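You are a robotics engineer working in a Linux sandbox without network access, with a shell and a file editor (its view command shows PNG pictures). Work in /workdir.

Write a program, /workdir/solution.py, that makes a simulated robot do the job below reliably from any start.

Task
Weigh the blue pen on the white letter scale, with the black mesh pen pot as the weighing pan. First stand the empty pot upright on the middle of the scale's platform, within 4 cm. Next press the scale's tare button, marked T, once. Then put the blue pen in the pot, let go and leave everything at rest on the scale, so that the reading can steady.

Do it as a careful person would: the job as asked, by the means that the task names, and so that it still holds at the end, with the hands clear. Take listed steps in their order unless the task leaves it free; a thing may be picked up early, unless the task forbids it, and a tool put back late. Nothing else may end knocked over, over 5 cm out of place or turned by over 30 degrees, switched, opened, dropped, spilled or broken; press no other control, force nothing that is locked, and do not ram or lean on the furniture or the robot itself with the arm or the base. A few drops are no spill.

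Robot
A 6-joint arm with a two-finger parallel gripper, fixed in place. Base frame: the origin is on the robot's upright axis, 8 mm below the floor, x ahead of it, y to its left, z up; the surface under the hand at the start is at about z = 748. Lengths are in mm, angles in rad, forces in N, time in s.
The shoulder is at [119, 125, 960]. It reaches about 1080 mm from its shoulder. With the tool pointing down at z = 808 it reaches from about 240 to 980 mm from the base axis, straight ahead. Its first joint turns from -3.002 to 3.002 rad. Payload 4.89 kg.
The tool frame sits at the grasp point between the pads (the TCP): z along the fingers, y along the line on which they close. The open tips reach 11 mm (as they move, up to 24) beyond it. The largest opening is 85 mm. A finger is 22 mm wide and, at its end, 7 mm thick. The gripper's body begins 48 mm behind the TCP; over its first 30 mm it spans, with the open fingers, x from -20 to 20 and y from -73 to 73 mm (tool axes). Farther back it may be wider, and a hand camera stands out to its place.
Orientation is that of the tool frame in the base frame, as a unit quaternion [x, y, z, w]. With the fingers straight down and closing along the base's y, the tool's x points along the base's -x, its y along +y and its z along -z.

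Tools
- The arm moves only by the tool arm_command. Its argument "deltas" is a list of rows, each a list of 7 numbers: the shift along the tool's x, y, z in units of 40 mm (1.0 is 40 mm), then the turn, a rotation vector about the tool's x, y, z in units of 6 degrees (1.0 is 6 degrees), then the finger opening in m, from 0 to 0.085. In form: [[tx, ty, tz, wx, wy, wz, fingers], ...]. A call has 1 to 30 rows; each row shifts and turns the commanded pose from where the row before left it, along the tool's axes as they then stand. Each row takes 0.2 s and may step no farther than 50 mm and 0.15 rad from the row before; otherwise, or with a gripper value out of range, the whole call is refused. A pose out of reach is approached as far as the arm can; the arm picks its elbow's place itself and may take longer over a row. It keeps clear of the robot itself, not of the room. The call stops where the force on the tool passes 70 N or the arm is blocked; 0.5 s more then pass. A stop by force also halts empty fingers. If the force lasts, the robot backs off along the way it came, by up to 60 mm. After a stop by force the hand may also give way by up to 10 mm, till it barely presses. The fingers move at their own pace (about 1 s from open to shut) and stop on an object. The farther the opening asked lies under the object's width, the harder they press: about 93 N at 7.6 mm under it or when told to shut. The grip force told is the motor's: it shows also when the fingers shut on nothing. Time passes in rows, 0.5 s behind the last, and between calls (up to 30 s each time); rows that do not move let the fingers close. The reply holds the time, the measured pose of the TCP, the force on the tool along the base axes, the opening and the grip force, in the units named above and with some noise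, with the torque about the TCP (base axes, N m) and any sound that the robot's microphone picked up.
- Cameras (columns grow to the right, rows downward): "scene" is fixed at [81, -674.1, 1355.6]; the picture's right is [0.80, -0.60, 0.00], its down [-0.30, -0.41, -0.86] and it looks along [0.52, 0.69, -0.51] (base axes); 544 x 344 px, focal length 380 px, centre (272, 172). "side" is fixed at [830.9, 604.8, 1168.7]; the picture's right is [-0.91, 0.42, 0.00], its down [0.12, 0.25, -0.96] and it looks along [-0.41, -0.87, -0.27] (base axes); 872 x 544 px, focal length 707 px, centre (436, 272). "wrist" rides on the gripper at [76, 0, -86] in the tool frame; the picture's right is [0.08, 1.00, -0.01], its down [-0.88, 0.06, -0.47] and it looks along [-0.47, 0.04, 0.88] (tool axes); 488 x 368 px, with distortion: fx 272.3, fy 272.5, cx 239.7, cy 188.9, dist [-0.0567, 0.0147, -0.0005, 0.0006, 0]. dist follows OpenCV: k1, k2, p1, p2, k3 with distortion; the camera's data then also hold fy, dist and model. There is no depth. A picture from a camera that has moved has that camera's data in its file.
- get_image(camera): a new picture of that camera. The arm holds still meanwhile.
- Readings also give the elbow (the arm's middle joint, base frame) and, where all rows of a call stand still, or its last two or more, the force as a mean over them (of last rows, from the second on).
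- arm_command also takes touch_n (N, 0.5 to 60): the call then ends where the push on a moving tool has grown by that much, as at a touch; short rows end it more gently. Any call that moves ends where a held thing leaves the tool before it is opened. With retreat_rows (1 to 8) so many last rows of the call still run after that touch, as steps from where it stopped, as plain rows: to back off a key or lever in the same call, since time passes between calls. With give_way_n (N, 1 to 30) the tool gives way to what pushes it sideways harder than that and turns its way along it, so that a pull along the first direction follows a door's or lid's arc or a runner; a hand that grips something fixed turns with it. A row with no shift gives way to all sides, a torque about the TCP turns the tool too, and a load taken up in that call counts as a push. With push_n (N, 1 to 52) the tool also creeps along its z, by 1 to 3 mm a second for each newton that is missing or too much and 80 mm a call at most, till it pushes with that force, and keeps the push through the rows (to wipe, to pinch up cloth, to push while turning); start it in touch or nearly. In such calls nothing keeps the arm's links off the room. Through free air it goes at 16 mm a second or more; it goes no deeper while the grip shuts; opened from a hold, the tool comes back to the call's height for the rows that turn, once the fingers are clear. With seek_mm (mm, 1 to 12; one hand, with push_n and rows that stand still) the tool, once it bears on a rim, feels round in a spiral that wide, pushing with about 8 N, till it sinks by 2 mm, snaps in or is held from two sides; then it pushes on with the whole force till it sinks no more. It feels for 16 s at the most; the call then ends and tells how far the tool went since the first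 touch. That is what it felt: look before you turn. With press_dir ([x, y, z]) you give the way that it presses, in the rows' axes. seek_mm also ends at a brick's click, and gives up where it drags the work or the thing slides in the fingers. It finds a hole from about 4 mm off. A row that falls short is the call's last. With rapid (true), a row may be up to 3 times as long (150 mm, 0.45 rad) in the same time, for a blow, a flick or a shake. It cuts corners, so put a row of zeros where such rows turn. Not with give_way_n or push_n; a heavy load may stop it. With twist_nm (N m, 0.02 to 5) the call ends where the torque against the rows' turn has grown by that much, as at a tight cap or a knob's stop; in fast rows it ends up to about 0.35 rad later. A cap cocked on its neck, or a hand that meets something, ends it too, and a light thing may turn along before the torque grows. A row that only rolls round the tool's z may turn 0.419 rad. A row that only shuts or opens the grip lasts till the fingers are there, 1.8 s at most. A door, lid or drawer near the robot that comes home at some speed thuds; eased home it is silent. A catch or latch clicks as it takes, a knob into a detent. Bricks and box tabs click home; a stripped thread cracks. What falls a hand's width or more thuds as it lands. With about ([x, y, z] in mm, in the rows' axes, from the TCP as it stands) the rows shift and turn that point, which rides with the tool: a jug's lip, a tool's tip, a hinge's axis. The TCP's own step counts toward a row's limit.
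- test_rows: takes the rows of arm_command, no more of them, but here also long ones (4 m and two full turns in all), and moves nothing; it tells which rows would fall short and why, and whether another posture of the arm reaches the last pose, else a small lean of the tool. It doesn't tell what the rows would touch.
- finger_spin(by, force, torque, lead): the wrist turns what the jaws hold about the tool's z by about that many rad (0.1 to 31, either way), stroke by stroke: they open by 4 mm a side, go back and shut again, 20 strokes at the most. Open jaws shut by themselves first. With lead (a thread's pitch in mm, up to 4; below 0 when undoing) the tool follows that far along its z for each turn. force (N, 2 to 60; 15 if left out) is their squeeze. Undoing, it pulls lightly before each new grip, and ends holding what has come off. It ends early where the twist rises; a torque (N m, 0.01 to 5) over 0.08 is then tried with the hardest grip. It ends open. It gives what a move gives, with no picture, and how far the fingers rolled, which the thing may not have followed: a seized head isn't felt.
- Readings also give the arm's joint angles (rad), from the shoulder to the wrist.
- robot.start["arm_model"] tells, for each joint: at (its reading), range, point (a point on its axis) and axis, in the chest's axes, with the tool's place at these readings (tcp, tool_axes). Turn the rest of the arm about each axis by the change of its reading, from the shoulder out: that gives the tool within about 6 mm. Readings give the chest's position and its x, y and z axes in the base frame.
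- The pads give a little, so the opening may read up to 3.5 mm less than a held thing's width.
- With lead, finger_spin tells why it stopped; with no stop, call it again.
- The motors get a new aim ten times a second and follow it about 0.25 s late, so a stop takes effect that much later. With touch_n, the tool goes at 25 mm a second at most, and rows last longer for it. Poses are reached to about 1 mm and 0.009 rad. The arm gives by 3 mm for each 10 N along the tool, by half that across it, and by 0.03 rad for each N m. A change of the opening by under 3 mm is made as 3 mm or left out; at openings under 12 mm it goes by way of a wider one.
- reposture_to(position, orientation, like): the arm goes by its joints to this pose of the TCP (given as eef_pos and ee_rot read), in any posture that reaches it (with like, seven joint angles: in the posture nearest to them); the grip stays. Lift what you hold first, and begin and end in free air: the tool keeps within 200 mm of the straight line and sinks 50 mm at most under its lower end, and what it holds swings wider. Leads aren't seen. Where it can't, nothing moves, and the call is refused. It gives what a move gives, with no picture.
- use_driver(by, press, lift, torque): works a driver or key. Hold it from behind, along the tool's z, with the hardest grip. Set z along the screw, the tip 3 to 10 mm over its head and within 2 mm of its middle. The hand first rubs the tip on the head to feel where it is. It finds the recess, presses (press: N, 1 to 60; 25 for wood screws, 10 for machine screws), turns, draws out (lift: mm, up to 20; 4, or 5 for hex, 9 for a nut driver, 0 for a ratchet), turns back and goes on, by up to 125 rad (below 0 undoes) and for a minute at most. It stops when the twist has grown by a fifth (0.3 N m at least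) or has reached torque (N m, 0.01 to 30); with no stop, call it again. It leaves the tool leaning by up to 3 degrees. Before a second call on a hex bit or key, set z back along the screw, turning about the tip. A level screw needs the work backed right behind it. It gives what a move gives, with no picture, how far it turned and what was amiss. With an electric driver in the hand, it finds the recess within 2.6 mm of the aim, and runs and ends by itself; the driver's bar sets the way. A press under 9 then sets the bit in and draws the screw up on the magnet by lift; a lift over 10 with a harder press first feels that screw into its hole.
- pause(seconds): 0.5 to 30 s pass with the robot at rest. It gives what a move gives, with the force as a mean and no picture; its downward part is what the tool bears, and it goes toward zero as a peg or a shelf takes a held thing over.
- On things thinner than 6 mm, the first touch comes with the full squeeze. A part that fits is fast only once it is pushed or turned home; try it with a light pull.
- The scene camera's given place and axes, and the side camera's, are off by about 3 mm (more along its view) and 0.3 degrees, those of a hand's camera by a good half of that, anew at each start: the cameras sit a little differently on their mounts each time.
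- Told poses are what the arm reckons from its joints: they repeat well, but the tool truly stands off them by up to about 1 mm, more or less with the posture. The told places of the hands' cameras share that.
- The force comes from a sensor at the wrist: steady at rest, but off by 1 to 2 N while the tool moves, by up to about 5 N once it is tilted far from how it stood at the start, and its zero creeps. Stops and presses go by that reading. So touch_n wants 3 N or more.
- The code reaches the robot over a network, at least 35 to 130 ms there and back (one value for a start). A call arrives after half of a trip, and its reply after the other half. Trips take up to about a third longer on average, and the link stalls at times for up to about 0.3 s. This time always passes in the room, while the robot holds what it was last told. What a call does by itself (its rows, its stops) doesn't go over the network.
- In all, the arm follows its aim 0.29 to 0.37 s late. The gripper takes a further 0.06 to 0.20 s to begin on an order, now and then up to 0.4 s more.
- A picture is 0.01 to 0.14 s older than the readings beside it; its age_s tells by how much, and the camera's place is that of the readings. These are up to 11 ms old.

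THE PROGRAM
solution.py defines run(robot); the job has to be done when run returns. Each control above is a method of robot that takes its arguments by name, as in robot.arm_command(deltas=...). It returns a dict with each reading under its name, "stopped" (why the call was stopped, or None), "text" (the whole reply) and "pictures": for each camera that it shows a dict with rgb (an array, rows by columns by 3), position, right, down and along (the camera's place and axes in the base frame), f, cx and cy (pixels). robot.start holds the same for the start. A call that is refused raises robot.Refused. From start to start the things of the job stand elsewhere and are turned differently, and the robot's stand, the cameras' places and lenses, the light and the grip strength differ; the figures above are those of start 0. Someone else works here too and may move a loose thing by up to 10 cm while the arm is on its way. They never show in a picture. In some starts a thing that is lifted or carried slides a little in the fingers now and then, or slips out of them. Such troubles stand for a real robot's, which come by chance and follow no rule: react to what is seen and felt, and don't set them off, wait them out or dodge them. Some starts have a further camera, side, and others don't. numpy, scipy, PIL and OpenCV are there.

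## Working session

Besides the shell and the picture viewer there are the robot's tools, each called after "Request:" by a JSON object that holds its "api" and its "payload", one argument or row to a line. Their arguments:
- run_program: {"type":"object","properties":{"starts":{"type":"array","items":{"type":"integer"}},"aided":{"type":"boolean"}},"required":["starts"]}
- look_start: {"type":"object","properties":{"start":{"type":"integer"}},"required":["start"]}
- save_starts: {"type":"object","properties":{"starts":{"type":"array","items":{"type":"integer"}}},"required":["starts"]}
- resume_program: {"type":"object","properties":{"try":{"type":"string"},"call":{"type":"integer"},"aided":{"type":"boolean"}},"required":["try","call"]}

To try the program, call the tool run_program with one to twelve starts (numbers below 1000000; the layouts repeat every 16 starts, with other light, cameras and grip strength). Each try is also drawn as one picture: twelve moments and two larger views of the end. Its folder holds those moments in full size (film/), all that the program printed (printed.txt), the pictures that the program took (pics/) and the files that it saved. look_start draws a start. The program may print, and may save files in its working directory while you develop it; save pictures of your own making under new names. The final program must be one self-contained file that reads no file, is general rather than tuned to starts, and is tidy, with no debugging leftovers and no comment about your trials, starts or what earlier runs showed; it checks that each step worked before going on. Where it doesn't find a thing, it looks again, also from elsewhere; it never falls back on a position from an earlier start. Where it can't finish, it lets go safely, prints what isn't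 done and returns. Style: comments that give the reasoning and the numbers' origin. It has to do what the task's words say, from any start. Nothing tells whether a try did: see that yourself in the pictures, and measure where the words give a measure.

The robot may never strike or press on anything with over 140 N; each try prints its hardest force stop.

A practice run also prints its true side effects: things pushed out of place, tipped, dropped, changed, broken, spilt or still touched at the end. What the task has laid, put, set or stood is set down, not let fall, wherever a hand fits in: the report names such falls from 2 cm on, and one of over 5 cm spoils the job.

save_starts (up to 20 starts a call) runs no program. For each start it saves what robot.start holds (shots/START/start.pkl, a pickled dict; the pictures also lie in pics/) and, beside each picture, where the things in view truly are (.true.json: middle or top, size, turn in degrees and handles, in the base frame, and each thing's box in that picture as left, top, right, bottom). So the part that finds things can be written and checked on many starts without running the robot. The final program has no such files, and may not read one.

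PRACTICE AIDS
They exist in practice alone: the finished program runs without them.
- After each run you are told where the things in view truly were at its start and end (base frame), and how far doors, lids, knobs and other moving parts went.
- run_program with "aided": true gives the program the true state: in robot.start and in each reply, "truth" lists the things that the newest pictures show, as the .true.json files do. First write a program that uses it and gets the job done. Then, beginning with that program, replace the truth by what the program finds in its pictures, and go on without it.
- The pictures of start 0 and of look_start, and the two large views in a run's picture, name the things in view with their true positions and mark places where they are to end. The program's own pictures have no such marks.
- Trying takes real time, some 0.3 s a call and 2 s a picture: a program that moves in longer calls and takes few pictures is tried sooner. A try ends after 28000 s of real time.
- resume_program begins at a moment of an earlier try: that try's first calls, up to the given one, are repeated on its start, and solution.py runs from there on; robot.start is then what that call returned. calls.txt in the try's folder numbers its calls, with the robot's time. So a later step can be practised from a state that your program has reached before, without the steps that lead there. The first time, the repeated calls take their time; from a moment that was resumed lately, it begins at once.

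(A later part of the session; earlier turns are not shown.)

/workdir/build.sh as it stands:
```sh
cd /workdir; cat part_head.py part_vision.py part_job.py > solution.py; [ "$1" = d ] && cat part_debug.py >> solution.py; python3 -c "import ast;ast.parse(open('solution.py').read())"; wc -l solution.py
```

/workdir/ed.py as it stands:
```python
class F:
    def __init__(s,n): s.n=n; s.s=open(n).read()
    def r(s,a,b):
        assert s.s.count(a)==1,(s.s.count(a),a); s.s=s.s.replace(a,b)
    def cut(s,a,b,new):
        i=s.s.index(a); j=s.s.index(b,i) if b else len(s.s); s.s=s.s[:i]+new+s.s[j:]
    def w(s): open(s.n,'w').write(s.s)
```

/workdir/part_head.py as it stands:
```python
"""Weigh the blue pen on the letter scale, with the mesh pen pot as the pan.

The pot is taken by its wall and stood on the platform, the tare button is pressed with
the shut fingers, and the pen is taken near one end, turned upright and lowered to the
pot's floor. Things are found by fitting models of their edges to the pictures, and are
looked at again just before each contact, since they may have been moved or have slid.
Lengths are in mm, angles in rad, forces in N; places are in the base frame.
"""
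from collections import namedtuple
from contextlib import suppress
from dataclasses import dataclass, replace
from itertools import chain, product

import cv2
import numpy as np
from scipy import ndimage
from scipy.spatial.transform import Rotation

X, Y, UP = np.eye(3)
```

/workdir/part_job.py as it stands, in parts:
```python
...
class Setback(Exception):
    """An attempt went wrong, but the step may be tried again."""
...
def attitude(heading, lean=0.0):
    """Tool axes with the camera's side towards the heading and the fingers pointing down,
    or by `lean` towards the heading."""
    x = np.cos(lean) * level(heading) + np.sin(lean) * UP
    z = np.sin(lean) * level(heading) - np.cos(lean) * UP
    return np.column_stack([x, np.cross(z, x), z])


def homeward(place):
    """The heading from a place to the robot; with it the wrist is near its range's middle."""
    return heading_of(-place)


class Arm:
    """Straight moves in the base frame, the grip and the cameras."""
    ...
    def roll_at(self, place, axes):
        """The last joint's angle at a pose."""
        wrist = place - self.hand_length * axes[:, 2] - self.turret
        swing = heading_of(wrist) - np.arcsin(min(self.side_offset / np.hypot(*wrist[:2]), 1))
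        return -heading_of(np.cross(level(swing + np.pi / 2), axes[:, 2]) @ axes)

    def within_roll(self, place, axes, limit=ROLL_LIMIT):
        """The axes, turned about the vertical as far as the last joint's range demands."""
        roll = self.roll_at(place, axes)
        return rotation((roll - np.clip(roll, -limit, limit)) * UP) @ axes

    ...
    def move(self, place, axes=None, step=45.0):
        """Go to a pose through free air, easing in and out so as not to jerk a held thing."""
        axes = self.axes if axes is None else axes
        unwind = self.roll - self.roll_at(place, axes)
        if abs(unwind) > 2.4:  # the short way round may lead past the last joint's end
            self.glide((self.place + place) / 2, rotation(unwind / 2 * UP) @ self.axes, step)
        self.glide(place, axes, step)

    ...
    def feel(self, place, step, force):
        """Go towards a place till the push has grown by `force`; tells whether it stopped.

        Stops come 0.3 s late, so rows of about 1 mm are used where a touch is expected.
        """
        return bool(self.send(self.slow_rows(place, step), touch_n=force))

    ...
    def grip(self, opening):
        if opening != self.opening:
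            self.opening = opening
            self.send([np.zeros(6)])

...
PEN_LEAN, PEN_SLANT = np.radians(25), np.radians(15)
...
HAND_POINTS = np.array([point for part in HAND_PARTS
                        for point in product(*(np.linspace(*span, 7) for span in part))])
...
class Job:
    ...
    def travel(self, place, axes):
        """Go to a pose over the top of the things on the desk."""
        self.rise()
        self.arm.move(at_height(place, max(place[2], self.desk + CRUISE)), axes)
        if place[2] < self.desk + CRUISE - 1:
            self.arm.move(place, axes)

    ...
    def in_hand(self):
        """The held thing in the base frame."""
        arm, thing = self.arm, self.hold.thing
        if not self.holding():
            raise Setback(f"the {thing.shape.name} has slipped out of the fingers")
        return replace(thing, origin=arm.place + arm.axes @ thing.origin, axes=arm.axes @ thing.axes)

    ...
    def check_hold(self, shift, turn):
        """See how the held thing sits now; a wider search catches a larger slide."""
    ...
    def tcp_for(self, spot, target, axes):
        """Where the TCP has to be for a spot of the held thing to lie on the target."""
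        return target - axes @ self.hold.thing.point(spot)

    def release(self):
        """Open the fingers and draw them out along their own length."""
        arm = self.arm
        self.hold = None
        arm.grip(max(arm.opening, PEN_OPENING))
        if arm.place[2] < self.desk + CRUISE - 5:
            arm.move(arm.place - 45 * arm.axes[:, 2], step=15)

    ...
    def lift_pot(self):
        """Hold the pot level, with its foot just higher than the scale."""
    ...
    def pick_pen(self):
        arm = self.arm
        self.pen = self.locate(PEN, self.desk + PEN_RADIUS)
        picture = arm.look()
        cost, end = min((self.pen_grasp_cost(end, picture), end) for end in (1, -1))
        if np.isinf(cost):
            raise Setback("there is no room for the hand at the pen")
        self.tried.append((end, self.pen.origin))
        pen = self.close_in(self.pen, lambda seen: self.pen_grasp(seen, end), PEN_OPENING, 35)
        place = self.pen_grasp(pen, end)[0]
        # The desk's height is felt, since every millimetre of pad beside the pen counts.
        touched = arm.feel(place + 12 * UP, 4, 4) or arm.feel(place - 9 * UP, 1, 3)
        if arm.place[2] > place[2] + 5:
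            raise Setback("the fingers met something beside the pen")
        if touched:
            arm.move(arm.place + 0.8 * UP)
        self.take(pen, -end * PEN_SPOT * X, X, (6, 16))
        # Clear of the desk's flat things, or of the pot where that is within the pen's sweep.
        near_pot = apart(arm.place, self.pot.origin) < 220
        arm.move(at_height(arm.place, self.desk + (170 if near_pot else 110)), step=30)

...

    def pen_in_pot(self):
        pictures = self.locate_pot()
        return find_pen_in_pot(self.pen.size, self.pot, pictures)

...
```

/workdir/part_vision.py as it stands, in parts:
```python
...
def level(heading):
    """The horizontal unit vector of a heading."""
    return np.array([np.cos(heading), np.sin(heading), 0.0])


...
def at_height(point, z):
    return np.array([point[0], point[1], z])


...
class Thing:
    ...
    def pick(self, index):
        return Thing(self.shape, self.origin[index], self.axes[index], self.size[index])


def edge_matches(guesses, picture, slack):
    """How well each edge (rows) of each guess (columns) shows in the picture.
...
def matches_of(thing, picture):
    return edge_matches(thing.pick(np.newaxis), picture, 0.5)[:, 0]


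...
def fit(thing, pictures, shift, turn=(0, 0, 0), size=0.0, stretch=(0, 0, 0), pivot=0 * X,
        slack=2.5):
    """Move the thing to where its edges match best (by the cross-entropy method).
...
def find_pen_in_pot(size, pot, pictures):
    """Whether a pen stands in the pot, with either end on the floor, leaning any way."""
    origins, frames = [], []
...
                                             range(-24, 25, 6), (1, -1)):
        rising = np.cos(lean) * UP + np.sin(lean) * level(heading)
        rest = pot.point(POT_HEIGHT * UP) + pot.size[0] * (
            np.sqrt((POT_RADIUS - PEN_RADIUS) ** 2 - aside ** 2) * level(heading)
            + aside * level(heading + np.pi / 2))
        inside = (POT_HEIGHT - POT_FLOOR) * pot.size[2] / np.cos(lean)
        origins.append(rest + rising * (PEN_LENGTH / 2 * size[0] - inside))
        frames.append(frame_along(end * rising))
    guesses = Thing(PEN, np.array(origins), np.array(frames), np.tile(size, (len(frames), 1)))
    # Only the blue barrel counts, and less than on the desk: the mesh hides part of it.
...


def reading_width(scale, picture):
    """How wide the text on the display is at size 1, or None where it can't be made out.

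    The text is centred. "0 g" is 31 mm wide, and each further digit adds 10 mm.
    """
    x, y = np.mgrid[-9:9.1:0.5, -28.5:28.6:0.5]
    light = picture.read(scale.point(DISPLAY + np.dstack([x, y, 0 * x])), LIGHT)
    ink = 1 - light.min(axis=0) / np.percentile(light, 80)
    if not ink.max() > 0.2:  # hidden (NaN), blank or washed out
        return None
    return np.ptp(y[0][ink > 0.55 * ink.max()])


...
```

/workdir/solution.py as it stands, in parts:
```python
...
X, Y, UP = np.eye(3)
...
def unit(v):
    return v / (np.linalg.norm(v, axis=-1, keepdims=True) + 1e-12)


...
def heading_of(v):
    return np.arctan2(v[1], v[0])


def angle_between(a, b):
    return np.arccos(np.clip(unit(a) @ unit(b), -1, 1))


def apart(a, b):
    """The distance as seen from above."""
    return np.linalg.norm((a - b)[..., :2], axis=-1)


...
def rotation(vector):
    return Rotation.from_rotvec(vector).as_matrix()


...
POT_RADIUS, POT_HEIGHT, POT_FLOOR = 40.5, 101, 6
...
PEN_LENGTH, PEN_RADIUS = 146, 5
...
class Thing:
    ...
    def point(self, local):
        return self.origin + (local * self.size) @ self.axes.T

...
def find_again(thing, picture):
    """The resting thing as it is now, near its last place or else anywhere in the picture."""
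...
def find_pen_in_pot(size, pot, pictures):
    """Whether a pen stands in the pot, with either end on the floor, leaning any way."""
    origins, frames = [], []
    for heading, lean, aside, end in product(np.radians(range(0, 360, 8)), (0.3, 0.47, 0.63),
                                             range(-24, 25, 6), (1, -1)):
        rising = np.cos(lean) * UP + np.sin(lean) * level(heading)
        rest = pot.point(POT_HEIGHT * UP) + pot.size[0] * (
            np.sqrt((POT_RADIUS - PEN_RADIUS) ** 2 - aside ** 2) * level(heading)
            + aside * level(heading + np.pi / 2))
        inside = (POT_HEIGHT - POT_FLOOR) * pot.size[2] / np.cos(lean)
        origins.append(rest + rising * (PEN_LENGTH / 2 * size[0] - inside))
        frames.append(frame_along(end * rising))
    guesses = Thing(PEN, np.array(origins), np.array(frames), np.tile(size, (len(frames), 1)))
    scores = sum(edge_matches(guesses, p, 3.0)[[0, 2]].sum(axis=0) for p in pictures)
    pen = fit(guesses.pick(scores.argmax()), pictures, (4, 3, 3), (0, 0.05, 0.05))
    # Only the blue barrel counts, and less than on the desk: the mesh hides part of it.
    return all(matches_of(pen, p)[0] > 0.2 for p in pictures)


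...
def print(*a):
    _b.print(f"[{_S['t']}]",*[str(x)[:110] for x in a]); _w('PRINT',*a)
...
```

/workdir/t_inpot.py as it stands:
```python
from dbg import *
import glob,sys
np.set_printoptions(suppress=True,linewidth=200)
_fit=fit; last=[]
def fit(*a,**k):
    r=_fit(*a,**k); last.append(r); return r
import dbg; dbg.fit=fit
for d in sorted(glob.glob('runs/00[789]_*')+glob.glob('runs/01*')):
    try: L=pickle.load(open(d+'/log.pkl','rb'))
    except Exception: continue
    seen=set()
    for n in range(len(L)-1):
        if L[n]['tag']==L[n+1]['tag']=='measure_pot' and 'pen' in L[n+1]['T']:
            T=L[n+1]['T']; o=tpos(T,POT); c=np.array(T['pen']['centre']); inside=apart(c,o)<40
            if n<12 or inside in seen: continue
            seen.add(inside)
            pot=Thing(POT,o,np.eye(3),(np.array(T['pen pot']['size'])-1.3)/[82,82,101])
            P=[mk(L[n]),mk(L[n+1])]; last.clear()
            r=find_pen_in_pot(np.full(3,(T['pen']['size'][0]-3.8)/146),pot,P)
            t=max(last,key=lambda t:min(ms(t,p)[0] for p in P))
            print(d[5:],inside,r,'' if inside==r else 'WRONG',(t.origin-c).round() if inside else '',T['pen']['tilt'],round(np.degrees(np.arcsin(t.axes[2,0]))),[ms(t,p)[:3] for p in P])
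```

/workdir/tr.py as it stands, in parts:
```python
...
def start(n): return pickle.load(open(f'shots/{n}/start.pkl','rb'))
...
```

```bash
cd /workdir && python3 - <<'E'
from ed import F
f=F('part_vision.py')
if 'scores.argmax()), pictures, (4, 3, 3)' in f.s:
    f.r("""    for heading, lean, aside, end in product(np.radians(range(0, 360, 8)), (0.3, 0.47, 0.63),
                                             range(-24, 25, 6), (1, -1)):
""","""    for heading, lean, aside, end in product(np.radians(range(0, 360, 8)), np.arange(0.2, 0.7, 0.11),
                                             range(-24, 25, 6), (1, -1)):
""")
    f.cut("    scores = sum(edge_matches(guesses, p, 3.0)[[0, 2]]","def reading_width",'''    # Only the blue barrel counts, and less than on the desk: the mesh hides part of it.
    scores = np.min([edge_matches(guesses, p, 3.0)[0] for p in pictures], axis=0)
    pens = (fit(guesses.pick(index), pictures, (4, 3, 3), (0, 0.05, 0.05))
            for index in np.argsort(-scores)[:4])
    return any(all(matches_of(pen, p)[0] > 0.25 for p in pictures) for pen in pens)


''')
    f.w()
E
python3 t_inpot.py | sed 's/array//g; s/, dtype=float32//g' > /tmp/o.txt; grep -c . /tmp/o.txt; grep WRONG /tmp/o.txt; grep start17 /tmp/o.txt; grep 'False False' /tmp/o.txt | head -8
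cp solution.py /tmp/sol_keep.py
cat part_head.py part_vision.py part_job.py > solution.py; cat >> solution.py <<'E'

def run(robot):
    arm=Arm(robot); print(arm.turret,arm.hand_length,arm.side_offset)
    for r in (360,400,440,480):
      for z in (840,920):
        p=at_height(r*level(-0.5),z); ax=attitude(homeward(p)+0.3,-np.radians(50))
        row=[*(arm.axes.T@(p-arm.place)/40),*(Rotation.from_matrix(arm.axes.T@ax).as_rotvec()/np.radians(6)),0.085]
        print(r,z,robot.test_rows(deltas=[[float(v) for v in row]])['text'][:200])
E
```

```text
52
009_start17 False False   0 50 [([ 0.03, -0.02, -0.01]), ([ 0.04,  0.15, -0.02])]
009_start17 True True  [-1.  1.  1.] 61 61 [([0.61, 0.51, 0.63]), ([0.6 , 0.59, 0.63])]
007_start1 False False   0 70 [([ 0.11,  0.08, -0.  ]), ([ 0.02,  0.17, -0.01])]
007_start12 False False   0 64 [([0.02, 0.12, 0.01]), ([0.04, 0.01, 0.  ])]
007_start15 False False   0 57 [([ 0.05, -0.02,  0.04]), ([ 0.02, -0.01,  0.05])]
007_start5 False False   0 48 [([0.04, 0.13, 0.  ]), ([0.02, 0.13, 0.02])]
008_start10 False False   0 -76 [([ 0.03,  0.06, -0.03]), ([0.04, 0.12, 0.03])]
008_start11 False False   0 67 [([0.01, 0.16, 0.01]), ([0.02, 0.1 , 0.02])]
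008_start13 False False   0 47 [([0.04, 0.03, 0.02]), ([0.03, 0.11, 0.02])]
008_start2 False False   0 52 [([0.03, 0.04, 0.04]), ([0.04, 0.16, 0.05])]
```

Request:
{"api": "run_program", "payload": {
  "starts": [0],
  "aided": true
}}

```text
start 0: the program ran to its end; ended at 1 s after 8 calls; force stops 0; side effects: none; picture: runs/010_start0/film.png
truly, at the start (base frame, mm): pen pot middle [625.0, 89.0, 799.0], turned -83.0 degrees; letter scale pan top [696.0, -148.0, 767.0], turned -95.0 degrees; letter scale tare button middle [585.0, -195.0, 768.0], slid to -0.0 (shut 0.0, open 2.0); pen middle [480.0, -307.0, 753.0], turned 27.0 degrees; letter scale middle [678.0, -146.0, 758.0], turned -95.0 degrees; black key middle [873.0, 187.0, 895.0], turned -1.0 degrees
truly, at the end (base frame, mm): pen pot middle [625.0, 89.0, 799.0], turned -83.0 degrees; letter scale pan top [696.0, -148.0, 767.0], turned -95.0 degrees; letter scale tare button middle [585.0, -195.0, 768.0], slid to -0.0 (shut 0.0, open 2.0); pen middle [480.0, -307.0, 753.0], turned 27.0 degrees; letter scale middle [678.0, -146.0, 758.0], turned -95.0 degrees
truly, parts that move: letter scale tare button slides from 0 (shut) to 2 (open) mm: -0 at the start, -0 to -0 on the way, -0 at the end
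[60.  0.  0.] 242.12720999999996 133.99761
360 840 would fall short: row 1 (row 1: the arm would meet the robot's body; short by 111.0 mm and 0.297 rad; no clear posture reaches the last pose from here; it does with the tool turned by [0.052, 0.262, 0
360 920 would fall short: row 1 (row 1: the arm would meet the robot's body; short by 56.0 mm and 0.157 rad; no clear posture reaches the last pose from here; it does with the tool turned by [0.157, 0.157, 0.
400 840 would fall short: row 1 (row 1: the arm would meet the robot's body; short by 89.0 mm and 0.227 rad; another posture of the arm reaches the last pose)
400 920 would fall short: row 1 (row 1: the arm would meet the robot's body; short by 45.0 mm and 0.14 rad; no clear posture reaches the last pose from here; it does with the tool turned by [-0.157, 0.035, -0
440 840 would fall short: row 1 (row 1: the arm would meet the robot's body; short by 63.0 mm and 0.175 rad; another posture of the arm reaches the last pose)
440 920 would fall short: row 1 (row 1: the arm would meet the robot's body; short by 25.0 mm and 0.087 rad; no clear posture reaches the last pose from here; it does with the tool turned by [-0.157, 0.035, -
480 840 would fall short: row 1 (row 1: the arm would meet the robot's body; short by 28.0 mm and 0.087 rad; no clear posture reaches the last pose from here; it does with the tool turned by [-0.087, 0.209, -
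480 920 every row is in reach
```

```bash
cd /workdir && python3 - <<'E'
from ed import F
f=F('part_job.py')
if 'def raise_pen' not in f.s:
    f.cut("        # Clear of the desk's flat things, or of the pot","    def pen_in_pot",'''
    def pen_over_pot(self, foot):
        """The pose that holds the pen at its slant, its foot 25 mm over the pot's mouth."""
        home = homeward(self.pot.origin)
        axes = attitude(home, PEN_LEAN + PEN_SLANT - np.pi / 2)
        slant = np.sin(PEN_SLANT) * level(home) - np.cos(PEN_SLANT) * UP
        # A pen that has swung in the fingers is made up for by 20 degrees at most: beyond
        # that it may be hanging loose, and would only follow the hand.
        direction = axes @ self.hold.thing.axes @ foot
        swing = min(angle_between(direction, slant), np.radians(20))
        axes = rotation(unit(np.cross(direction, slant)) * swing) @ axes
        return self.tcp_for(foot, self.pot.point(POT_HEIGHT * UP) + 25 * UP, axes), axes

    def raise_pen(self, foot):
        """Turn the pen upright near where it lay, and low, so that it can't fall far."""
        arm = self.arm
        # Nearer than 540 mm to the base axis, the leaning hand's wrist would meet the robot.
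        spot = arm.place * max(540 / np.hypot(*arm.place[:2]), 1)
        # The foot dips by 15 mm in the turn. It has to pass over flat things like the scale,
        # or over the pot where that stands within its sweep.
        near_pot = apart(np.array([arm.place, spot]), self.pot.origin).min() < 190
        z = 32 + (self.pot.point(POT_HEIGHT * UP) if near_pot else self.scale.origin)[2]
        arm.move(arm.place + max(z - self.in_hand().point(foot)[2], 15) * UP, step=30)
        axes = self.pen_over_pot(foot)[1]
        arm.move(at_height(spot, self.tcp_for(foot, self.in_hand().point(foot), axes)[2]), axes)

    def stand_pen(self):
        """Lower the pen's free end, its foot, to the pot's floor and let it lean on the rim."""
        arm = self.arm
        foot = -unit(self.hold.spot) * PEN_LENGTH / 2
        self.raise_pen(foot)

        # Aim at the pot's mouth, till a fresh look at both pen and pot finds the foot over it.
        for _ in range(5):
            picture = self.check_hold((3, 1, 1.5), (0, 0.12, 0.02))
            self.pot = find_again(self.pot, picture) or self.pot
            if apart(self.in_hand().point(foot), self.pot.origin) < 8:
                break
            place, axes = self.pen_over_pot(foot)
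            if arm.place[2] < place[2] - 5:
                arm.move(at_height(arm.place, place[2]), step=35)
            arm.move(place, axes, 35)

        # With the foot this far off the middle, the shaft passes the rim as far off it.
        direction = unit(self.in_hand().axes @ foot)
        floor = self.pot.point(POT_FLOOR * UP) + at_height(direction, 0) * POT_HEIGHT / 2
        place = self.tcp_for(foot, floor, arm.axes)
        if not arm.feel(place + 12 * UP, 5, 4):
            arm.feel(place - 6 * UP, 1, 3)
        # A pen that slid down on the way touches early, but one on the rim does so 90 mm early.
        if self.in_hand().point(foot)[2] > floor[2] + 35:
            raise Setback("the pen caught on the pot")
        self.release()

''')
    f.w()
E
cat > part_scen.py <<'E'

# ======== practice scenarios: put things in awkward places once, then let the program recover
import os as _os, re as _re
def _scen():
    m=_re.search(r'start(\d+)',_os.getcwd()); return SCEN.get(int(m.group(1))) if m else None
_sp=Job.stand_pen; _sd=Job.set_pot_down; _done=[]
def _stand_pen(job):
    s=_scen(); arm=job.arm
    if _done or not s or s[0] not in ('flat','up','at'): return _sp(job)
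    _done.append(1)
    if s[0]=='up':
        foot=-unit(job.hold.spot)*PEN_LENGTH/2; job.raise_pen(foot); p,ax=job.pen_over_pot(foot)
        arm.move(at_height(arm.place,p[2])); arm.move(p+job.scale.axes@[s[1],s[2],0],ax)
    else:
        if s[0]=='at': t=_T[s[1]]; target=at_height(t['centre'],job.desk+s[4])+s[2]*level(np.radians(t['yaw']+90)); want=np.radians(t['yaw']+s[3])
        else: target=at_height(job.scale.point(np.array([s[1],s[2],0])),job.desk+s[4]); want=heading_of(job.scale.axes[:,0])+np.radians(s[3])
        pen=job.in_hand()
        def cost(a):
            p=job.tcp_for(0*X,target,a); hand=p+HAND_POINTS@a.T; m=job.pot.point(POT_HEIGHT*UP)
            room=np.maximum(apart(hand,m)-42,hand[:,2]-m[2]).min(); r=abs(arm.roll_at(p,a))
            return r+10*(room<5)+5*(r>2.85)
        ax=min((rotation((want+k-heading_of(pen.axes[:,0]))*UP)@arm.axes for k in (0,np.pi)),key=cost)
        while cost(ax)>10: target=target+5*UP
        p=job.tcp_for(0*X,target,ax); job.travel(p,arm.within_roll(p,ax))
    job.release(); raise Setback('practice drop %s'%(s,))
def _set_pot(job):
    s=_scen(); arm=job.arm
    if _done or not s or s[0] not in ('edge','lie'): return _sd(job)
    _done.append(1); job.lift_pot()
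    if s[0]=='edge': arm.move(job.tcp_for(0*UP,job.scale.point(np.array([s[1],s[2],12])),arm.axes),step=25)
    else:
        o=job.in_hand().origin; arm.move(arm.place+60*UP)
        ax=rotation(np.radians(50)*level(homeward(o)+np.radians(s[1])))@arm.axes
        arm.move(job.tcp_for(0*UP,at_height(o,job.desk+45),ax),ax)
    job.pot=job.in_hand(); arm.grip(60); job.release(); raise Setback('practice drop %s'%(s,))
Job.stand_pen=_stand_pen; Job.set_pot_down=_set_pot
_b.print(_os.getcwd())
E
cat > scen.sh <<'E'
cd /workdir; sh build.sh d; echo "SCEN=$1" >> solution.py; cat part_scen.py >> solution.py
E
sh scen.sh "{2:('flat',55,0,90,35),6:('flat',20,68,0,35),7:('flat',40,100,90,35),10:('flat',30,96,0,35),11:('flat',121,0,90,35),1:('flat',-85,0,90,35),12:('up',0,44),15:('edge',0,100),9:('at','pencil',0,50,30),3:('at','ink pad',0,40,35),4:('lie',0),13:('up',10,80)}"
```

```text
1135 solution.py
```

Request:
{"api": "run_program", "payload": {
  "starts": [2],
  "aided": true
}}

```text
start 2: the program ran to its end; ended at 278 s after 196 calls; force stops 0; side effects: none; picture: runs/011_start2/film.png
truly, at the start (base frame, mm): pen pot middle [662.0, 101.0, 788.0], turned -36.0 degrees; letter scale pan top [679.0, -192.0, 757.0], turned -78.0 degrees; letter scale tare button middle [586.0, -269.0, 758.0], slid to -0.0 (shut 0.0, open 2.0); pen middle [543.0, -418.0, 743.0], turned 87.0 degrees
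truly, at the end (base frame, mm): pen pot middle [678.0, -193.0, 807.0], turned -34.0 degrees; letter scale pan top [679.0, -192.0, 757.0], turned -78.0 degrees; letter scale tare button middle [586.0, -269.0, 758.0], slid to -0.0 (shut 0.0, open 2.0); pen middle [683.0, -188.0, 821.0], turned 177.0 degrees; letter scale middle [661.0, -196.0, 747.0], turned -78.0 degrees; pencil middle [414.0, -462.0, 742.0], turned -75.0 degrees
truly, parts that move: letter scale tare button slides from 0 (shut) to 2 (open) mm: -0 at the start, -0 to -0 on the way, -0 at the end; letterbox door turns from 0 (shut) to 112 (open) degrees: 0 at the start, 0 to 0 on the way, 0 at the end; top drawer slides from 0 (shut) to 389 (open) mm: 0 at the start, 0 to 0 on the way, 0 at the end; middle drawer slides from 0 (shut) to 389 (open) mm: 0 at the start, 0 to 0 on the way, 0 at the end
/workdir/runs/011_start2
[36.5] Setback: the pot is no longer where it was.
[180.8] Setback: practice drop ('flat', 55, 0, 90, 35).
[277.9] Done: the pen rests in the pot on the tared scale.
```

Request:
{"api": "run_program", "payload": {
  "starts": [6,7,10,11,1,12,15,9,3,4,13],
  "aided": true
}}

```text
start 6: the program ran to its end; ended at 267 s after 186 calls; force stops 0; side effects: none; picture: runs/012_start6/film.png
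truly, at the start (base frame, mm): pen pot middle [512.0, 207.0, 793.0], turned 90.0 degrees; letter scale pan top [642.0, -1.0, 761.0], turned -105.0 degrees; letter scale tare button middle [523.0, -28.0, 762.0], slid to -0.0 (shut 0.0, open 2.0); pen middle [472.0, -203.0, 748.0], turned -78.0 degrees; black key middle [813.0, 267.0, 890.0], turned 4.0 degrees; letterbox lock middle [830.0, 260.0, 890.0], turned to 0.0 degrees (shut 0.0, open 90.0); letter scale middle [624.0, 3.0, 752.0], turned -105.0 degrees; letterbox door middle [817.0, 329.0, 885.0], turned to 0.0 degrees (shut 0.0, open 112.0)
truly, at the end (base frame, mm): pen pot middle [641.0, 0.0, 812.0], turned 88.0 degrees; letter scale pan top [642.0, -1.0, 761.0], turned -105.0 degrees; letter scale tare button middle [523.0, -28.0, 762.0], slid to -0.0 (shut 0.0, open 2.0); pen middle [648.0, -2.0, 826.0], turned 0.0 degrees; letter scale middle [624.0, 3.0, 752.0], turned -105.0 degrees; pencil middle [414.0, -301.0, 746.0], turned -105.0 degrees
truly, parts that move: letter scale tare button slides from 0 (shut) to 2 (open) mm: -0 at the start, -0 to -0 on the way, -0 at the end; letterbox lock turns from 0 (shut) to 90 (open) degrees: 0 at the start, 0 to 0 on the way, 0 at the end; letterbox door turns from 0 (shut) to 112 (open) degrees: 0 at the start, 0 to 0 on the way, 0 at the end
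/workdir/runs/012_start6
[154.7] Setback: practice drop ('flat', 20, 68, 0, 35).
[266.8] Done: the pen rests in the pot on the tared scale.

start 7: the program ran to its end; ended at 267 s after 183 calls; force stops 0; side effects: none; picture: runs/012_start7/film.png
truly, at the start (base frame, mm): pen pot middle [638.0, 84.0, 718.0], turned 14.0 degrees; letter scale pan top [770.0, -208.0, 690.0], turned -109.0 degrees; letter scale tare button middle [661.0, -225.0, 691.0], slid to -0.0 (shut 0.0, open 2.0); pen middle [536.0, -326.0, 678.0], turned 118.0 degrees; black key middle [879.0, 101.0, 806.0], turned -2.0 degrees; letterbox door middle [889.0, 156.0, 801.0], turned to 0.0 degrees (shut 0.0, open 112.0)
truly, at the end (base frame, mm): pen pot middle [770.0, -206.0, 735.0], turned 12.0 degrees; letter scale pan top [770.0, -208.0, 690.0], turned -109.0 degrees; letter scale tare button middle [661.0, -225.0, 691.0], slid to -0.0 (shut 0.0, open 2.0); pen middle [787.0, -211.0, 755.0], turned 164.0 degrees; letter scale middle [754.0, -203.0, 681.0], turned -109.0 degrees
truly, parts that move: letter scale tare button slides from 0 (shut) to 2 (open) mm: -0 at the start, -0 to -0 on the way, -0 at the end; letterbox door turns from 0 (shut) to 112 (open) degrees: 0 at the start, 0 to 0 on the way, 0 at the end; letterbox lock turns from 0 (shut) to 90 (open) degrees: 0 at the start, 0 to 0 on the way, 0 at the end
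/workdir/runs/012_start7
[158.9] Setback: practice drop ('flat', 40, 100, 90, 35).
[266.5] Done: the pen rests in the pot on the tared scale.

start 10: the program ran to its end; ended at 562 s after 337 calls; force stops 0; side effects: none; picture: runs/012_start10/film.png
truly, at the start (base frame, mm): pen pot middle [614.0, 18.0, 787.0], turned -178.0 degrees; letter scale pan top [707.0, -270.0, 755.0], turned -108.0 degrees; letter scale tare button middle [587.0, -290.0, 756.0], slid to -0.0 (shut 0.0, open 2.0); pen middle [553.0, -445.0, 741.0], turned 71.0 degrees
truly, at the end (base frame, mm): pen pot middle [709.0, -270.0, 806.0], turned -178.0 degrees; letter scale pan top [709.0, -270.0, 755.0], turned -108.0 degrees; letter scale tare button middle [589.0, -292.0, 756.0], slid to -0.0 (shut 0.0, open 2.0); pen middle [622.0, -344.0, 741.0], turned 162.0 degrees; letter scale middle [691.0, -265.0, 746.0], turned -108.0 degrees; ink pad middle [713.0, -469.0, 744.0], turned -119.0 degrees; pencil middle [419.0, -575.0, 740.0], turned -86.0 degrees; pink envelope middle [685.0, -633.0, 737.0], turned -4.0 degrees
truly, parts that move: letter scale tare button slides from 0 (shut) to 2 (open) mm: -0 at the start, -0 to -0 on the way, -0 at the end; letterbox door turns from 0 (shut) to 112 (open) degrees: 0 at the start, 0 to 0 on the way, 0 at the end
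/workdir/runs/012_start10
[174.5] Setback: practice drop ('flat', 30, 96, 0, 35).
[229.4] Setback: the fingers met something beside the pen.
[284.6] Setback: the fingers met something beside the pen.
[339.5] Setback: the fingers met something beside the pen.
[394.5] Setback: the fingers met something beside the pen.
[449.4] Setback: the fingers met something beside the pen.
[504.5] Setback: the fingers met something beside the pen.
[558.9] Setback: the fingers met something beside the pen.
[562.4] Not done: put the pen in the pot, see that the pot is still in place, take the hand clear (the fingers met som

start 11: the program ran to its end; ended at 465 s after 329 calls; force stops 0; side effects: none; picture: runs/012_start11/film.png
truly, at the start (base frame, mm): pen pot middle [511.0, -36.0, 718.0], turned -146.0 degrees; letter scale pan top [713.0, -151.0, 689.0], turned -83.0 degrees; letter scale tare button middle [622.0, -214.0, 690.0], slid to -0.0 (shut 0.0, open 2.0); pen middle [436.0, -274.0, 677.0], turned 112.0 degrees; letter scale middle [696.0, -153.0, 681.0], turned -83.0 degrees; pencil middle [535.0, -429.0, 676.0], turned -70.0 degrees
truly, at the end (base frame, mm): pen pot middle [709.0, -149.0, 735.0], turned -147.0 degrees; letter scale pan top [713.0, -151.0, 689.0], turned -83.0 degrees; letter scale tare button middle [622.0, -215.0, 690.0], slid to -0.0 (shut 0.0, open 2.0); pen middle [585.0, -170.0, 677.0], turned 95.0 degrees; letter scale middle [696.0, -153.0, 681.0], turned -83.0 degrees; pencil middle [535.0, -429.0, 676.0], turned -70.0 degrees; ink pad middle [707.0, -412.0, 679.0], turned -93.0 degrees; rubber stamp middle [878.0, -310.0, 709.0], turned -46.0 degrees; pink envelope middle [646.0, -529.0, 673.0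], turned 0.0 degrees
truly, parts that move: letter scale tare button slides from 0 (shut) to 2 (open) mm: -0 at the start, -0 to -0 on the way, -0 at the end; letterbox door turns from 0 (shut) to 112 (open) degrees: 0 at the start, 0 to 0 on the way, 0 at the end
/workdir/runs/012_start11
[157.4] Setback: practice drop ('flat', 121, 0, 90, 35).
[200.5] Setback: the fingers met something beside the pen.
[244.0] Setback: the fingers met something beside the pen.
[287.7] Setback: the fingers met something beside the pen.
[329.9] Setback: the fingers met something beside the pen.
[374.1] Setback: the fingers met something beside the pen.
[416.9] Setback: the fingers met something beside the pen.
[461.1] Setback: the fingers met something beside the pen.
[464.6] Not done: put the pen in the pot, see that the pot is still in place, take the hand clear (the fingers met som

start 1: the program ran to its end; ended at 280 s after 196 calls; force stops 0; side effects: none; picture: runs/012_start1/film.png
truly, at the start (base frame, mm): pen pot middle [514.0, 254.0, 750.0], turned -1.0 degrees; letter scale pan top [624.0, 0.0, 720.0], turned -64.0 degrees; letter scale tare button middle [557.0, -92.0, 721.0], slid to -0.0 (shut 0.0, open 2.0); pen middle [496.0, -194.0, 708.0], turned -87.0 degrees; pencil middle [503.0, -320.0, 707.0], turned -34.0 degrees; letter scale middle [609.0, -8.0, 712.0], turned -64.0 degrees
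truly, at the end (base frame, mm): pen pot middle [623.0, 2.0, 768.0], turned 4.0 degrees; letter scale pan top [624.0, 0.0, 720.0], turned -64.0 degrees; letter scale tare button middle [557.0, -92.0, 721.0], slid to -0.0 (shut 0.0, open 2.0); pen middle [628.0, 4.0, 781.0], turned -178.0 degrees; letter scale middle [609.0, -8.0, 712.0], turned -64.0 degrees; black key middle [804.0, 237.0, 841.0], turned 6.0 degrees; pencil middle [503.0, -320.0, 707.0], turned -34.0 degrees
truly, parts that move: letter scale tare button slides from 0 (shut) to 2 (open) mm: -0 at the start, -0 to -0 on the way, -0 at the end; letterbox door turns from 0 (shut) to 112 (open) degrees: 0 at the start, 0 to 0 on the way, 0 at the end; letterbox lock turns from 0 (shut) to 90 (open) degrees: 0 at the start, 0 to 0 on the way, 0 at the end
/workdir/runs/012_start1
[35.9] Setback: the pot is no longer where it was.
[175.9] Setback: a move was stopped in row 7: the held thing left the tool.
[279.9] Done: the pen rests in the pot on the tared scale.

start 12: the program ran to its end; ended at 253 s after 179 calls; force stops 0; side effects: none; picture: runs/012_start12/film.png
truly, at the start (base frame, mm): pen pot middle [693.0, 177.0, 747.0], turned -81.0 degrees; letter scale pan top [693.0, -154.0, 716.0], turned -95.0 degrees; letter scale tare button middle [587.0, -199.0, 717.0], slid to -0.0 (shut 0.0, open 2.0); pen middle [496.0, -249.0, 704.0], turned 87.0 degrees; pencil middle [513.0, -470.0, 703.0], turned -138.0 degrees; letter scale middle [675.0, -153.0, 708.0], turned -95.0 degrees
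truly, at the end (base frame, mm): pen pot middle [691.0, -152.0, 764.0], turned -79.0 degrees; letter scale pan top [693.0, -154.0, 716.0], turned -95.0 degrees; letter scale tare button middle [587.0, -199.0, 717.0], slid to -0.0 (shut 0.0, open 2.0); pen middle [793.0, -217.0, 717.0], turned 164.0 degrees; rubber stamp middle [920.0, -296.0, 737.0], turned -57.0 degrees; letter scale middle [675.0, -153.0, 708.0], turned -95.0 degrees; ink pad middle [773.0, -471.0, 706.0], turned -141.0 degrees; letterbox lock middle [934.0, 105.0, 838.0], turned to 0.0 degrees (shut 0.0, open 90.0); black key middle [919.0, 114.0, 838.0], turned -6.0 degrees; letterbox door middle [933.0, 170.0, 833.0], turned to 0.0 degrees (shut 0.0, open 112.0); letterbox middle [976.0, 166.0, 841.0], turned -96.0 degrees; pencil middle [513.0, -470.0, 703.0], turned -138.0 degrees; pink envelope middle [660.0, -592.0, 699.0], turned -8.0 degrees
truly, parts that move: letter scale tare button slides from 0 (shut) to 2 (open) mm: -0 at the start, -0 to -0 on the way, -0 at the end; letterbox lock turns from 0 (shut) to 90 (open) degrees: 0 at the start, 0 to 0 on the way, 0 at the end; letterbox door turns from 0 (shut) to 112 (open) degrees: 0 at the start, 0 to 0 on the way, 0 at the end; top drawer slides from 0 (shut) to 371 (open) mm: 0 at the start, 0 to 0 on the way, 0 at the end
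/workdir/runs/012_start12
[158.4] Setback: practice drop ('up', 0, 44).
[197.4] Setback: the arm fell short of its aim.
[199.6] Setback: the arm fell short of its aim.
[201.6] Setback: the arm fell short of its aim.
[203.7] Setback: the arm fell short of its aim.
[246.8] Setback: the arm fell short of its aim.
[249.0] Setback: the arm fell short of its aim.
[251.0] Setback: the arm fell short of its aim.
[252.1] Not done: put the pen in the pot, see that the pot is still in place, take the hand clear (the arm fell short 
[253.2] The hand could not be lifted clear (the arm fell short of its aim).

start 15: the program ran to its end; ended at 291 s after 192 calls; force stops 0; side effects: none; picture: runs/012_start15/film.png
truly, at the start (base frame, mm): pen pot middle [713.0, 10.0, 716.0], turned 135.0 degrees; letter scale pan top [785.0, -203.0, 687.0], turned -107.0 degrees; letter scale tare button middle [678.0, -224.0, 688.0], slid to -0.0 (shut 0.0, open 2.0); pen middle [639.0, -325.0, 675.0], turned -30.0 degrees; letter scale middle [769.0, -199.0, 679.0], turned -107.0 degrees
truly, at the end (base frame, mm): pen pot middle [783.0, -202.0, 733.0], turned 127.0 degrees; letter scale pan top [785.0, -203.0, 687.0], turned -107.0 degrees; letter scale tare button middle [678.0, -224.0, 688.0], slid to -0.0 (shut 0.0, open 2.0); pen middle [788.0, -207.0, 746.0], turned -19.0 degrees; letter scale middle [769.0, -199.0, 679.0], turned -107.0 degrees
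truly, parts that move: letter scale tare button slides from 0 (shut) to 2 (open) mm: -0 at the start, -0 to -0 on the way, -0 at the end; letterbox lock turns from 0 (shut) to 90 (open) degrees: 0 at the start, 0 to 0 on the way, 0 at the end; letterbox door turns from 0 (shut) to 112 (open) degrees: 0 at the start, 0 to 0 on the way, 0 at the end
/workdir/runs/012_start15
[53.1] Setback: practice drop ('edge', 0, 100).
[182.7] Setback: the pen is no longer where it was.
[290.6] Done: the pen rests in the pot on the tared scale.

start 9: the program ran to its end; ended at 251 s after 180 calls; force stops 0; side effects: none; picture: runs/012_start9/film.png
truly, at the start (base frame, mm): pen pot middle [630.0, -16.0, 744.0], turned 136.0 degrees; letter scale pan top [674.0, -209.0, 714.0], turned -91.0 degrees; letter scale tare button middle [573.0, -260.0, 715.0], slid to -0.0 (shut 0.0, open 2.0); pen middle [551.0, -488.0, 702.0], turned -89.0 degrees; letter scale middle [657.0, -209.0, 705.0], turned -91.0 degrees; pencil middle [492.0, -498.0, 700.0], turned -98.0 degrees; ink pad middle [698.0, -438.0, 704.0], turned -93.0 degrees
truly, at the end (base frame, mm): pen pot middle [674.0, -208.0, 761.0], turned 133.0 degrees; letter scale pan top [674.0, -209.0, 714.0], turned -91.0 degrees; letter scale tare button middle [573.0, -260.0, 715.0], slid to -0.0 (shut 0.0, open 2.0); pen middle [679.0, -204.0, 775.0], turned -8.0 degrees; letter scale middle [657.0, -209.0, 705.0], turned -91.0 degrees
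truly, parts that move: letter scale tare button slides from 0 (shut) to 2 (open) mm: -0 at the start, -0 to -0 on the way, -0 at the end; letterbox door turns from 0 (shut) to 112 (open) degrees: 0 at the start, 0 to 0 on the way, 0 at the end; top drawer slides from 0 (shut) to 365 (open) mm: 0 at the start, 0 to 0 on the way, 0 at the end; middle drawer slides from 0 (shut) to 365 (open) mm: 0 at the start, 0 to 0 on the way, 0 at the end; desk lamp switch slides from 0 (shut) to 2 (open) mm: -0 at the start, -0 to -0 on the way, -0 at the end
/workdir/runs/012_start9
[148.3] Setback: a move was stopped in row 6: the held thing left the tool.
[250.8] Done: the pen rests in the pot on the tared scale.

start 3: the program ran to its end; ended at 727 s after 453 calls; force stops 0; side effects: none; picture: runs/012_start3/film.png
truly, at the start (base frame, mm): pen pot middle [600.0, 55.0, 739.0], turned 65.0 degrees; letter scale pan top [681.0, -219.0, 709.0], turned -103.0 degrees; letter scale tare button middle [571.0, -249.0, 710.0], slid to -0.0 (shut 0.0, open 2.0); pen middle [507.0, -346.0, 696.0], turned 22.0 degrees; letter scale middle [664.0, -216.0, 700.0], turned -103.0 degrees; ink pad middle [693.0, -465.0, 699.0], turned -128.0 degrees; pencil middle [391.0, -527.0, 695.0], turned -117.0 degrees
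truly, at the end (base frame, mm): pen pot middle [682.0, -217.0, 756.0], turned 61.0 degrees; letter scale pan top [681.0, -219.0, 709.0], turned -103.0 degrees; letter scale tare button middle [571.0, -249.0, 710.0], slid to -0.0 (shut 0.0, open 2.0); pen middle [684.0, -466.0, 709.0], turned -92.0 degrees; ink pad middle [693.0, -465.0, 699.0], turned -128.0 degrees; letter scale middle [664.0, -216.0, 700.0], turned -103.0 degrees; pink envelope middle [620.0, -645.0, 692.0], turned -9.0 degrees; rubber stamp middle [895.0, -470.0, 729.0], turned -134.0 degrees; pencil middle [391.0, -527.0, 695.0], turned -117.0 degrees
truly, parts that move: letter scale tare button slides from 0 (shut) to 2 (open) mm: -0 at the start, -0 to -0 on the way, -0 at the end; letterbox lock turns from 0 (shut) to 90 (open) degrees: 0 at the start, 0 to 0 on the way, 0 at the end; letterbox door turns from 0 (shut) to 112 (open) degrees: 0 at the start, 0 to 0 on the way, 0 at the end; top drawer slides from 0 (shut) to 370 (open) mm: 0 at the start, 0 to 0 on the way, 0 at the end; middle drawer slides from 0 (shut) to 370 (open) mm: 0 at the start, 0 to 0 on the way, 0 at the end
/workdir/runs/012_start3
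[162.8] Setback: practice drop ('at', 'ink pad', 0, 40, 35).
[166.8] Setback: the arm fell short of its aim.
[168.8] Setback: the arm fell short of its aim.
[171.1] Setback: the arm fell short of its aim.
[310.6] Setback: the pen is nowhere to be seen.
[447.8] Setback: the pen is nowhere to be seen.
[580.4] Setback: the pen is nowhere to be seen.
[727.0] Setback: the pen is nowhere to be seen.
[727.0] Not done: put the pen in the pot, see that the pot is still in place, take the hand clear (the pen is nowhere

start 4: the program ran to its end; ended at 238 s after 163 calls; force stops 0; side effects: none; picture: runs/012_start4/film.png
truly, at the start (base frame, mm): pen pot middle [549.0, 82.0, 733.0], turned 97.0 degrees; letter scale pan top [624.0, -96.0, 703.0], turned -85.0 degrees; letter scale tare button middle [530.0, -158.0, 704.0], slid to -0.0 (shut 0.0, open 2.0); pen middle [519.0, -279.0, 690.0], turned 42.0 degrees; letter scale middle [607.0, -98.0, 694.0], turned -85.0 degrees; pencil middle [406.0, -431.0, 689.0], turned -115.0 degrees
truly, at the end (base frame, mm): pen pot middle [624.0, -95.0, 750.0], turned 120.0 degrees; letter scale pan top [624.0, -96.0, 703.0], turned -85.0 degrees; letter scale tare button middle [530.0, -158.0, 704.0], slid to -0.0 (shut 0.0, open 2.0); pen middle [629.0, -93.0, 762.0], turned 175.0 degrees; letter scale middle [607.0, -98.0, 694.0], turned -85.0 degrees; black key middle [814.0, 144.0, 822.0], turned 1.0 degrees
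truly, parts that move: letter scale tare button slides from 0 (shut) to 2 (open) mm: -0 at the start, -0 to -0 on the way, -0 at the end; letterbox door turns from 0 (shut) to 112 (open) degrees: 0 at the start, 0 to 0 on the way, 0 at the end; top drawer slides from 0 (shut) to 364 (open) mm: 0 at the start, 0 to 0 on the way, 0 at the end
/workdir/runs/012_start4
[47.6] Setback: a move was stopped in row 10: the held thing left the tool.
[237.8] Done: the pen rests in the pot on the tared scale.

start 13: the program ran to its end; ended at 378 s after 228 calls; force stops 0; side effects: none; picture: runs/012_start13/film.png
truly, at the start (base frame, mm): pen pot middle [549.0, -48.0, 717.0], turned 178.0 degrees; letter scale pan top [652.0, -221.0, 688.0], turned -79.0 degrees; letter scale tare button middle [568.0, -289.0, 689.0], slid to -0.0 (shut 0.0, open 2.0); pen middle [498.0, -384.0, 676.0], turned -148.0 degrees; letter scale middle [636.0, -224.0, 680.0], turned -79.0 degrees; pencil middle [542.0, -490.0, 675.0], turned -70.0 degrees; ink pad middle [710.0, -388.0, 678.0], turned -68.0 degrees
truly, at the end (base frame, mm): pen pot middle [650.0, -222.0, 733.0], turned 178.0 degrees; letter scale pan top [652.0, -221.0, 688.0], turned -79.0 degrees; letter scale tare button middle [568.0, -289.0, 689.0], slid to -0.0 (shut 0.0, open 2.0); pen middle [772.0, -303.0, 677.0], turned -8.0 degrees; rubber stamp middle [929.0, -201.0, 707.0], turned -78.0 degrees; ink pad middle [710.0, -388.0, 678.0], turned -69.0 degrees; letter scale middle [636.0, -224.0, 680.0], turned -79.0 degrees; desk lamp plug middle [1033.0, -521.0, 819.0], turned -85.0 degrees; pink envelope middle [689.0, -503.0, 672.0], turned 3.0 degrees; desk lamp cord middle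 [1004.0, -551.0, 704.0]; desk lamp middle [813.0, -653.0, 865.0], turned -85.0 degrees; pencil middle [542.0, -490.0, 675.0], turned -70.0 degrees
truly, parts that move: letter scale tare button slides from 0 (shut) to 2 (open) mm: -0 at the start, -0 to -0 on the way, -0 at the end; letterbox door turns from 0 (shut) to 112 (open) degrees: 0 at the start, 0 to 0 on the way, 0 at the end; top drawer slides from 0 (shut) to 350 (open) mm: 0 at the start, 0 to 0 on the way, 0 at the end; middle drawer slides from 0 (shut) to 350 (open) mm: 0 at the start, 0 to 0 on the way, 0 at the end
/workdir/runs/012_start13
[166.7] Setback: practice drop ('up', 10, 80).
[233.4] Setback: the arm fell short of its aim.
[235.9] Setback: the arm fell short of its aim.
[238.2] Setback: the arm fell short of its aim.
[240.6] Setback: the arm fell short of its aim.
[307.4] Setback: the arm fell short of its aim.
[373.4] Setback: the arm fell short of its aim.
[375.9] Setback: the arm fell short of its aim.
[377.1] Not done: put the pen in the pot, see that the pot is still in place, take the hand clear (the arm fell short 
[378.3] The hand could not be lifted clear (the arm fell short of its aim).
```

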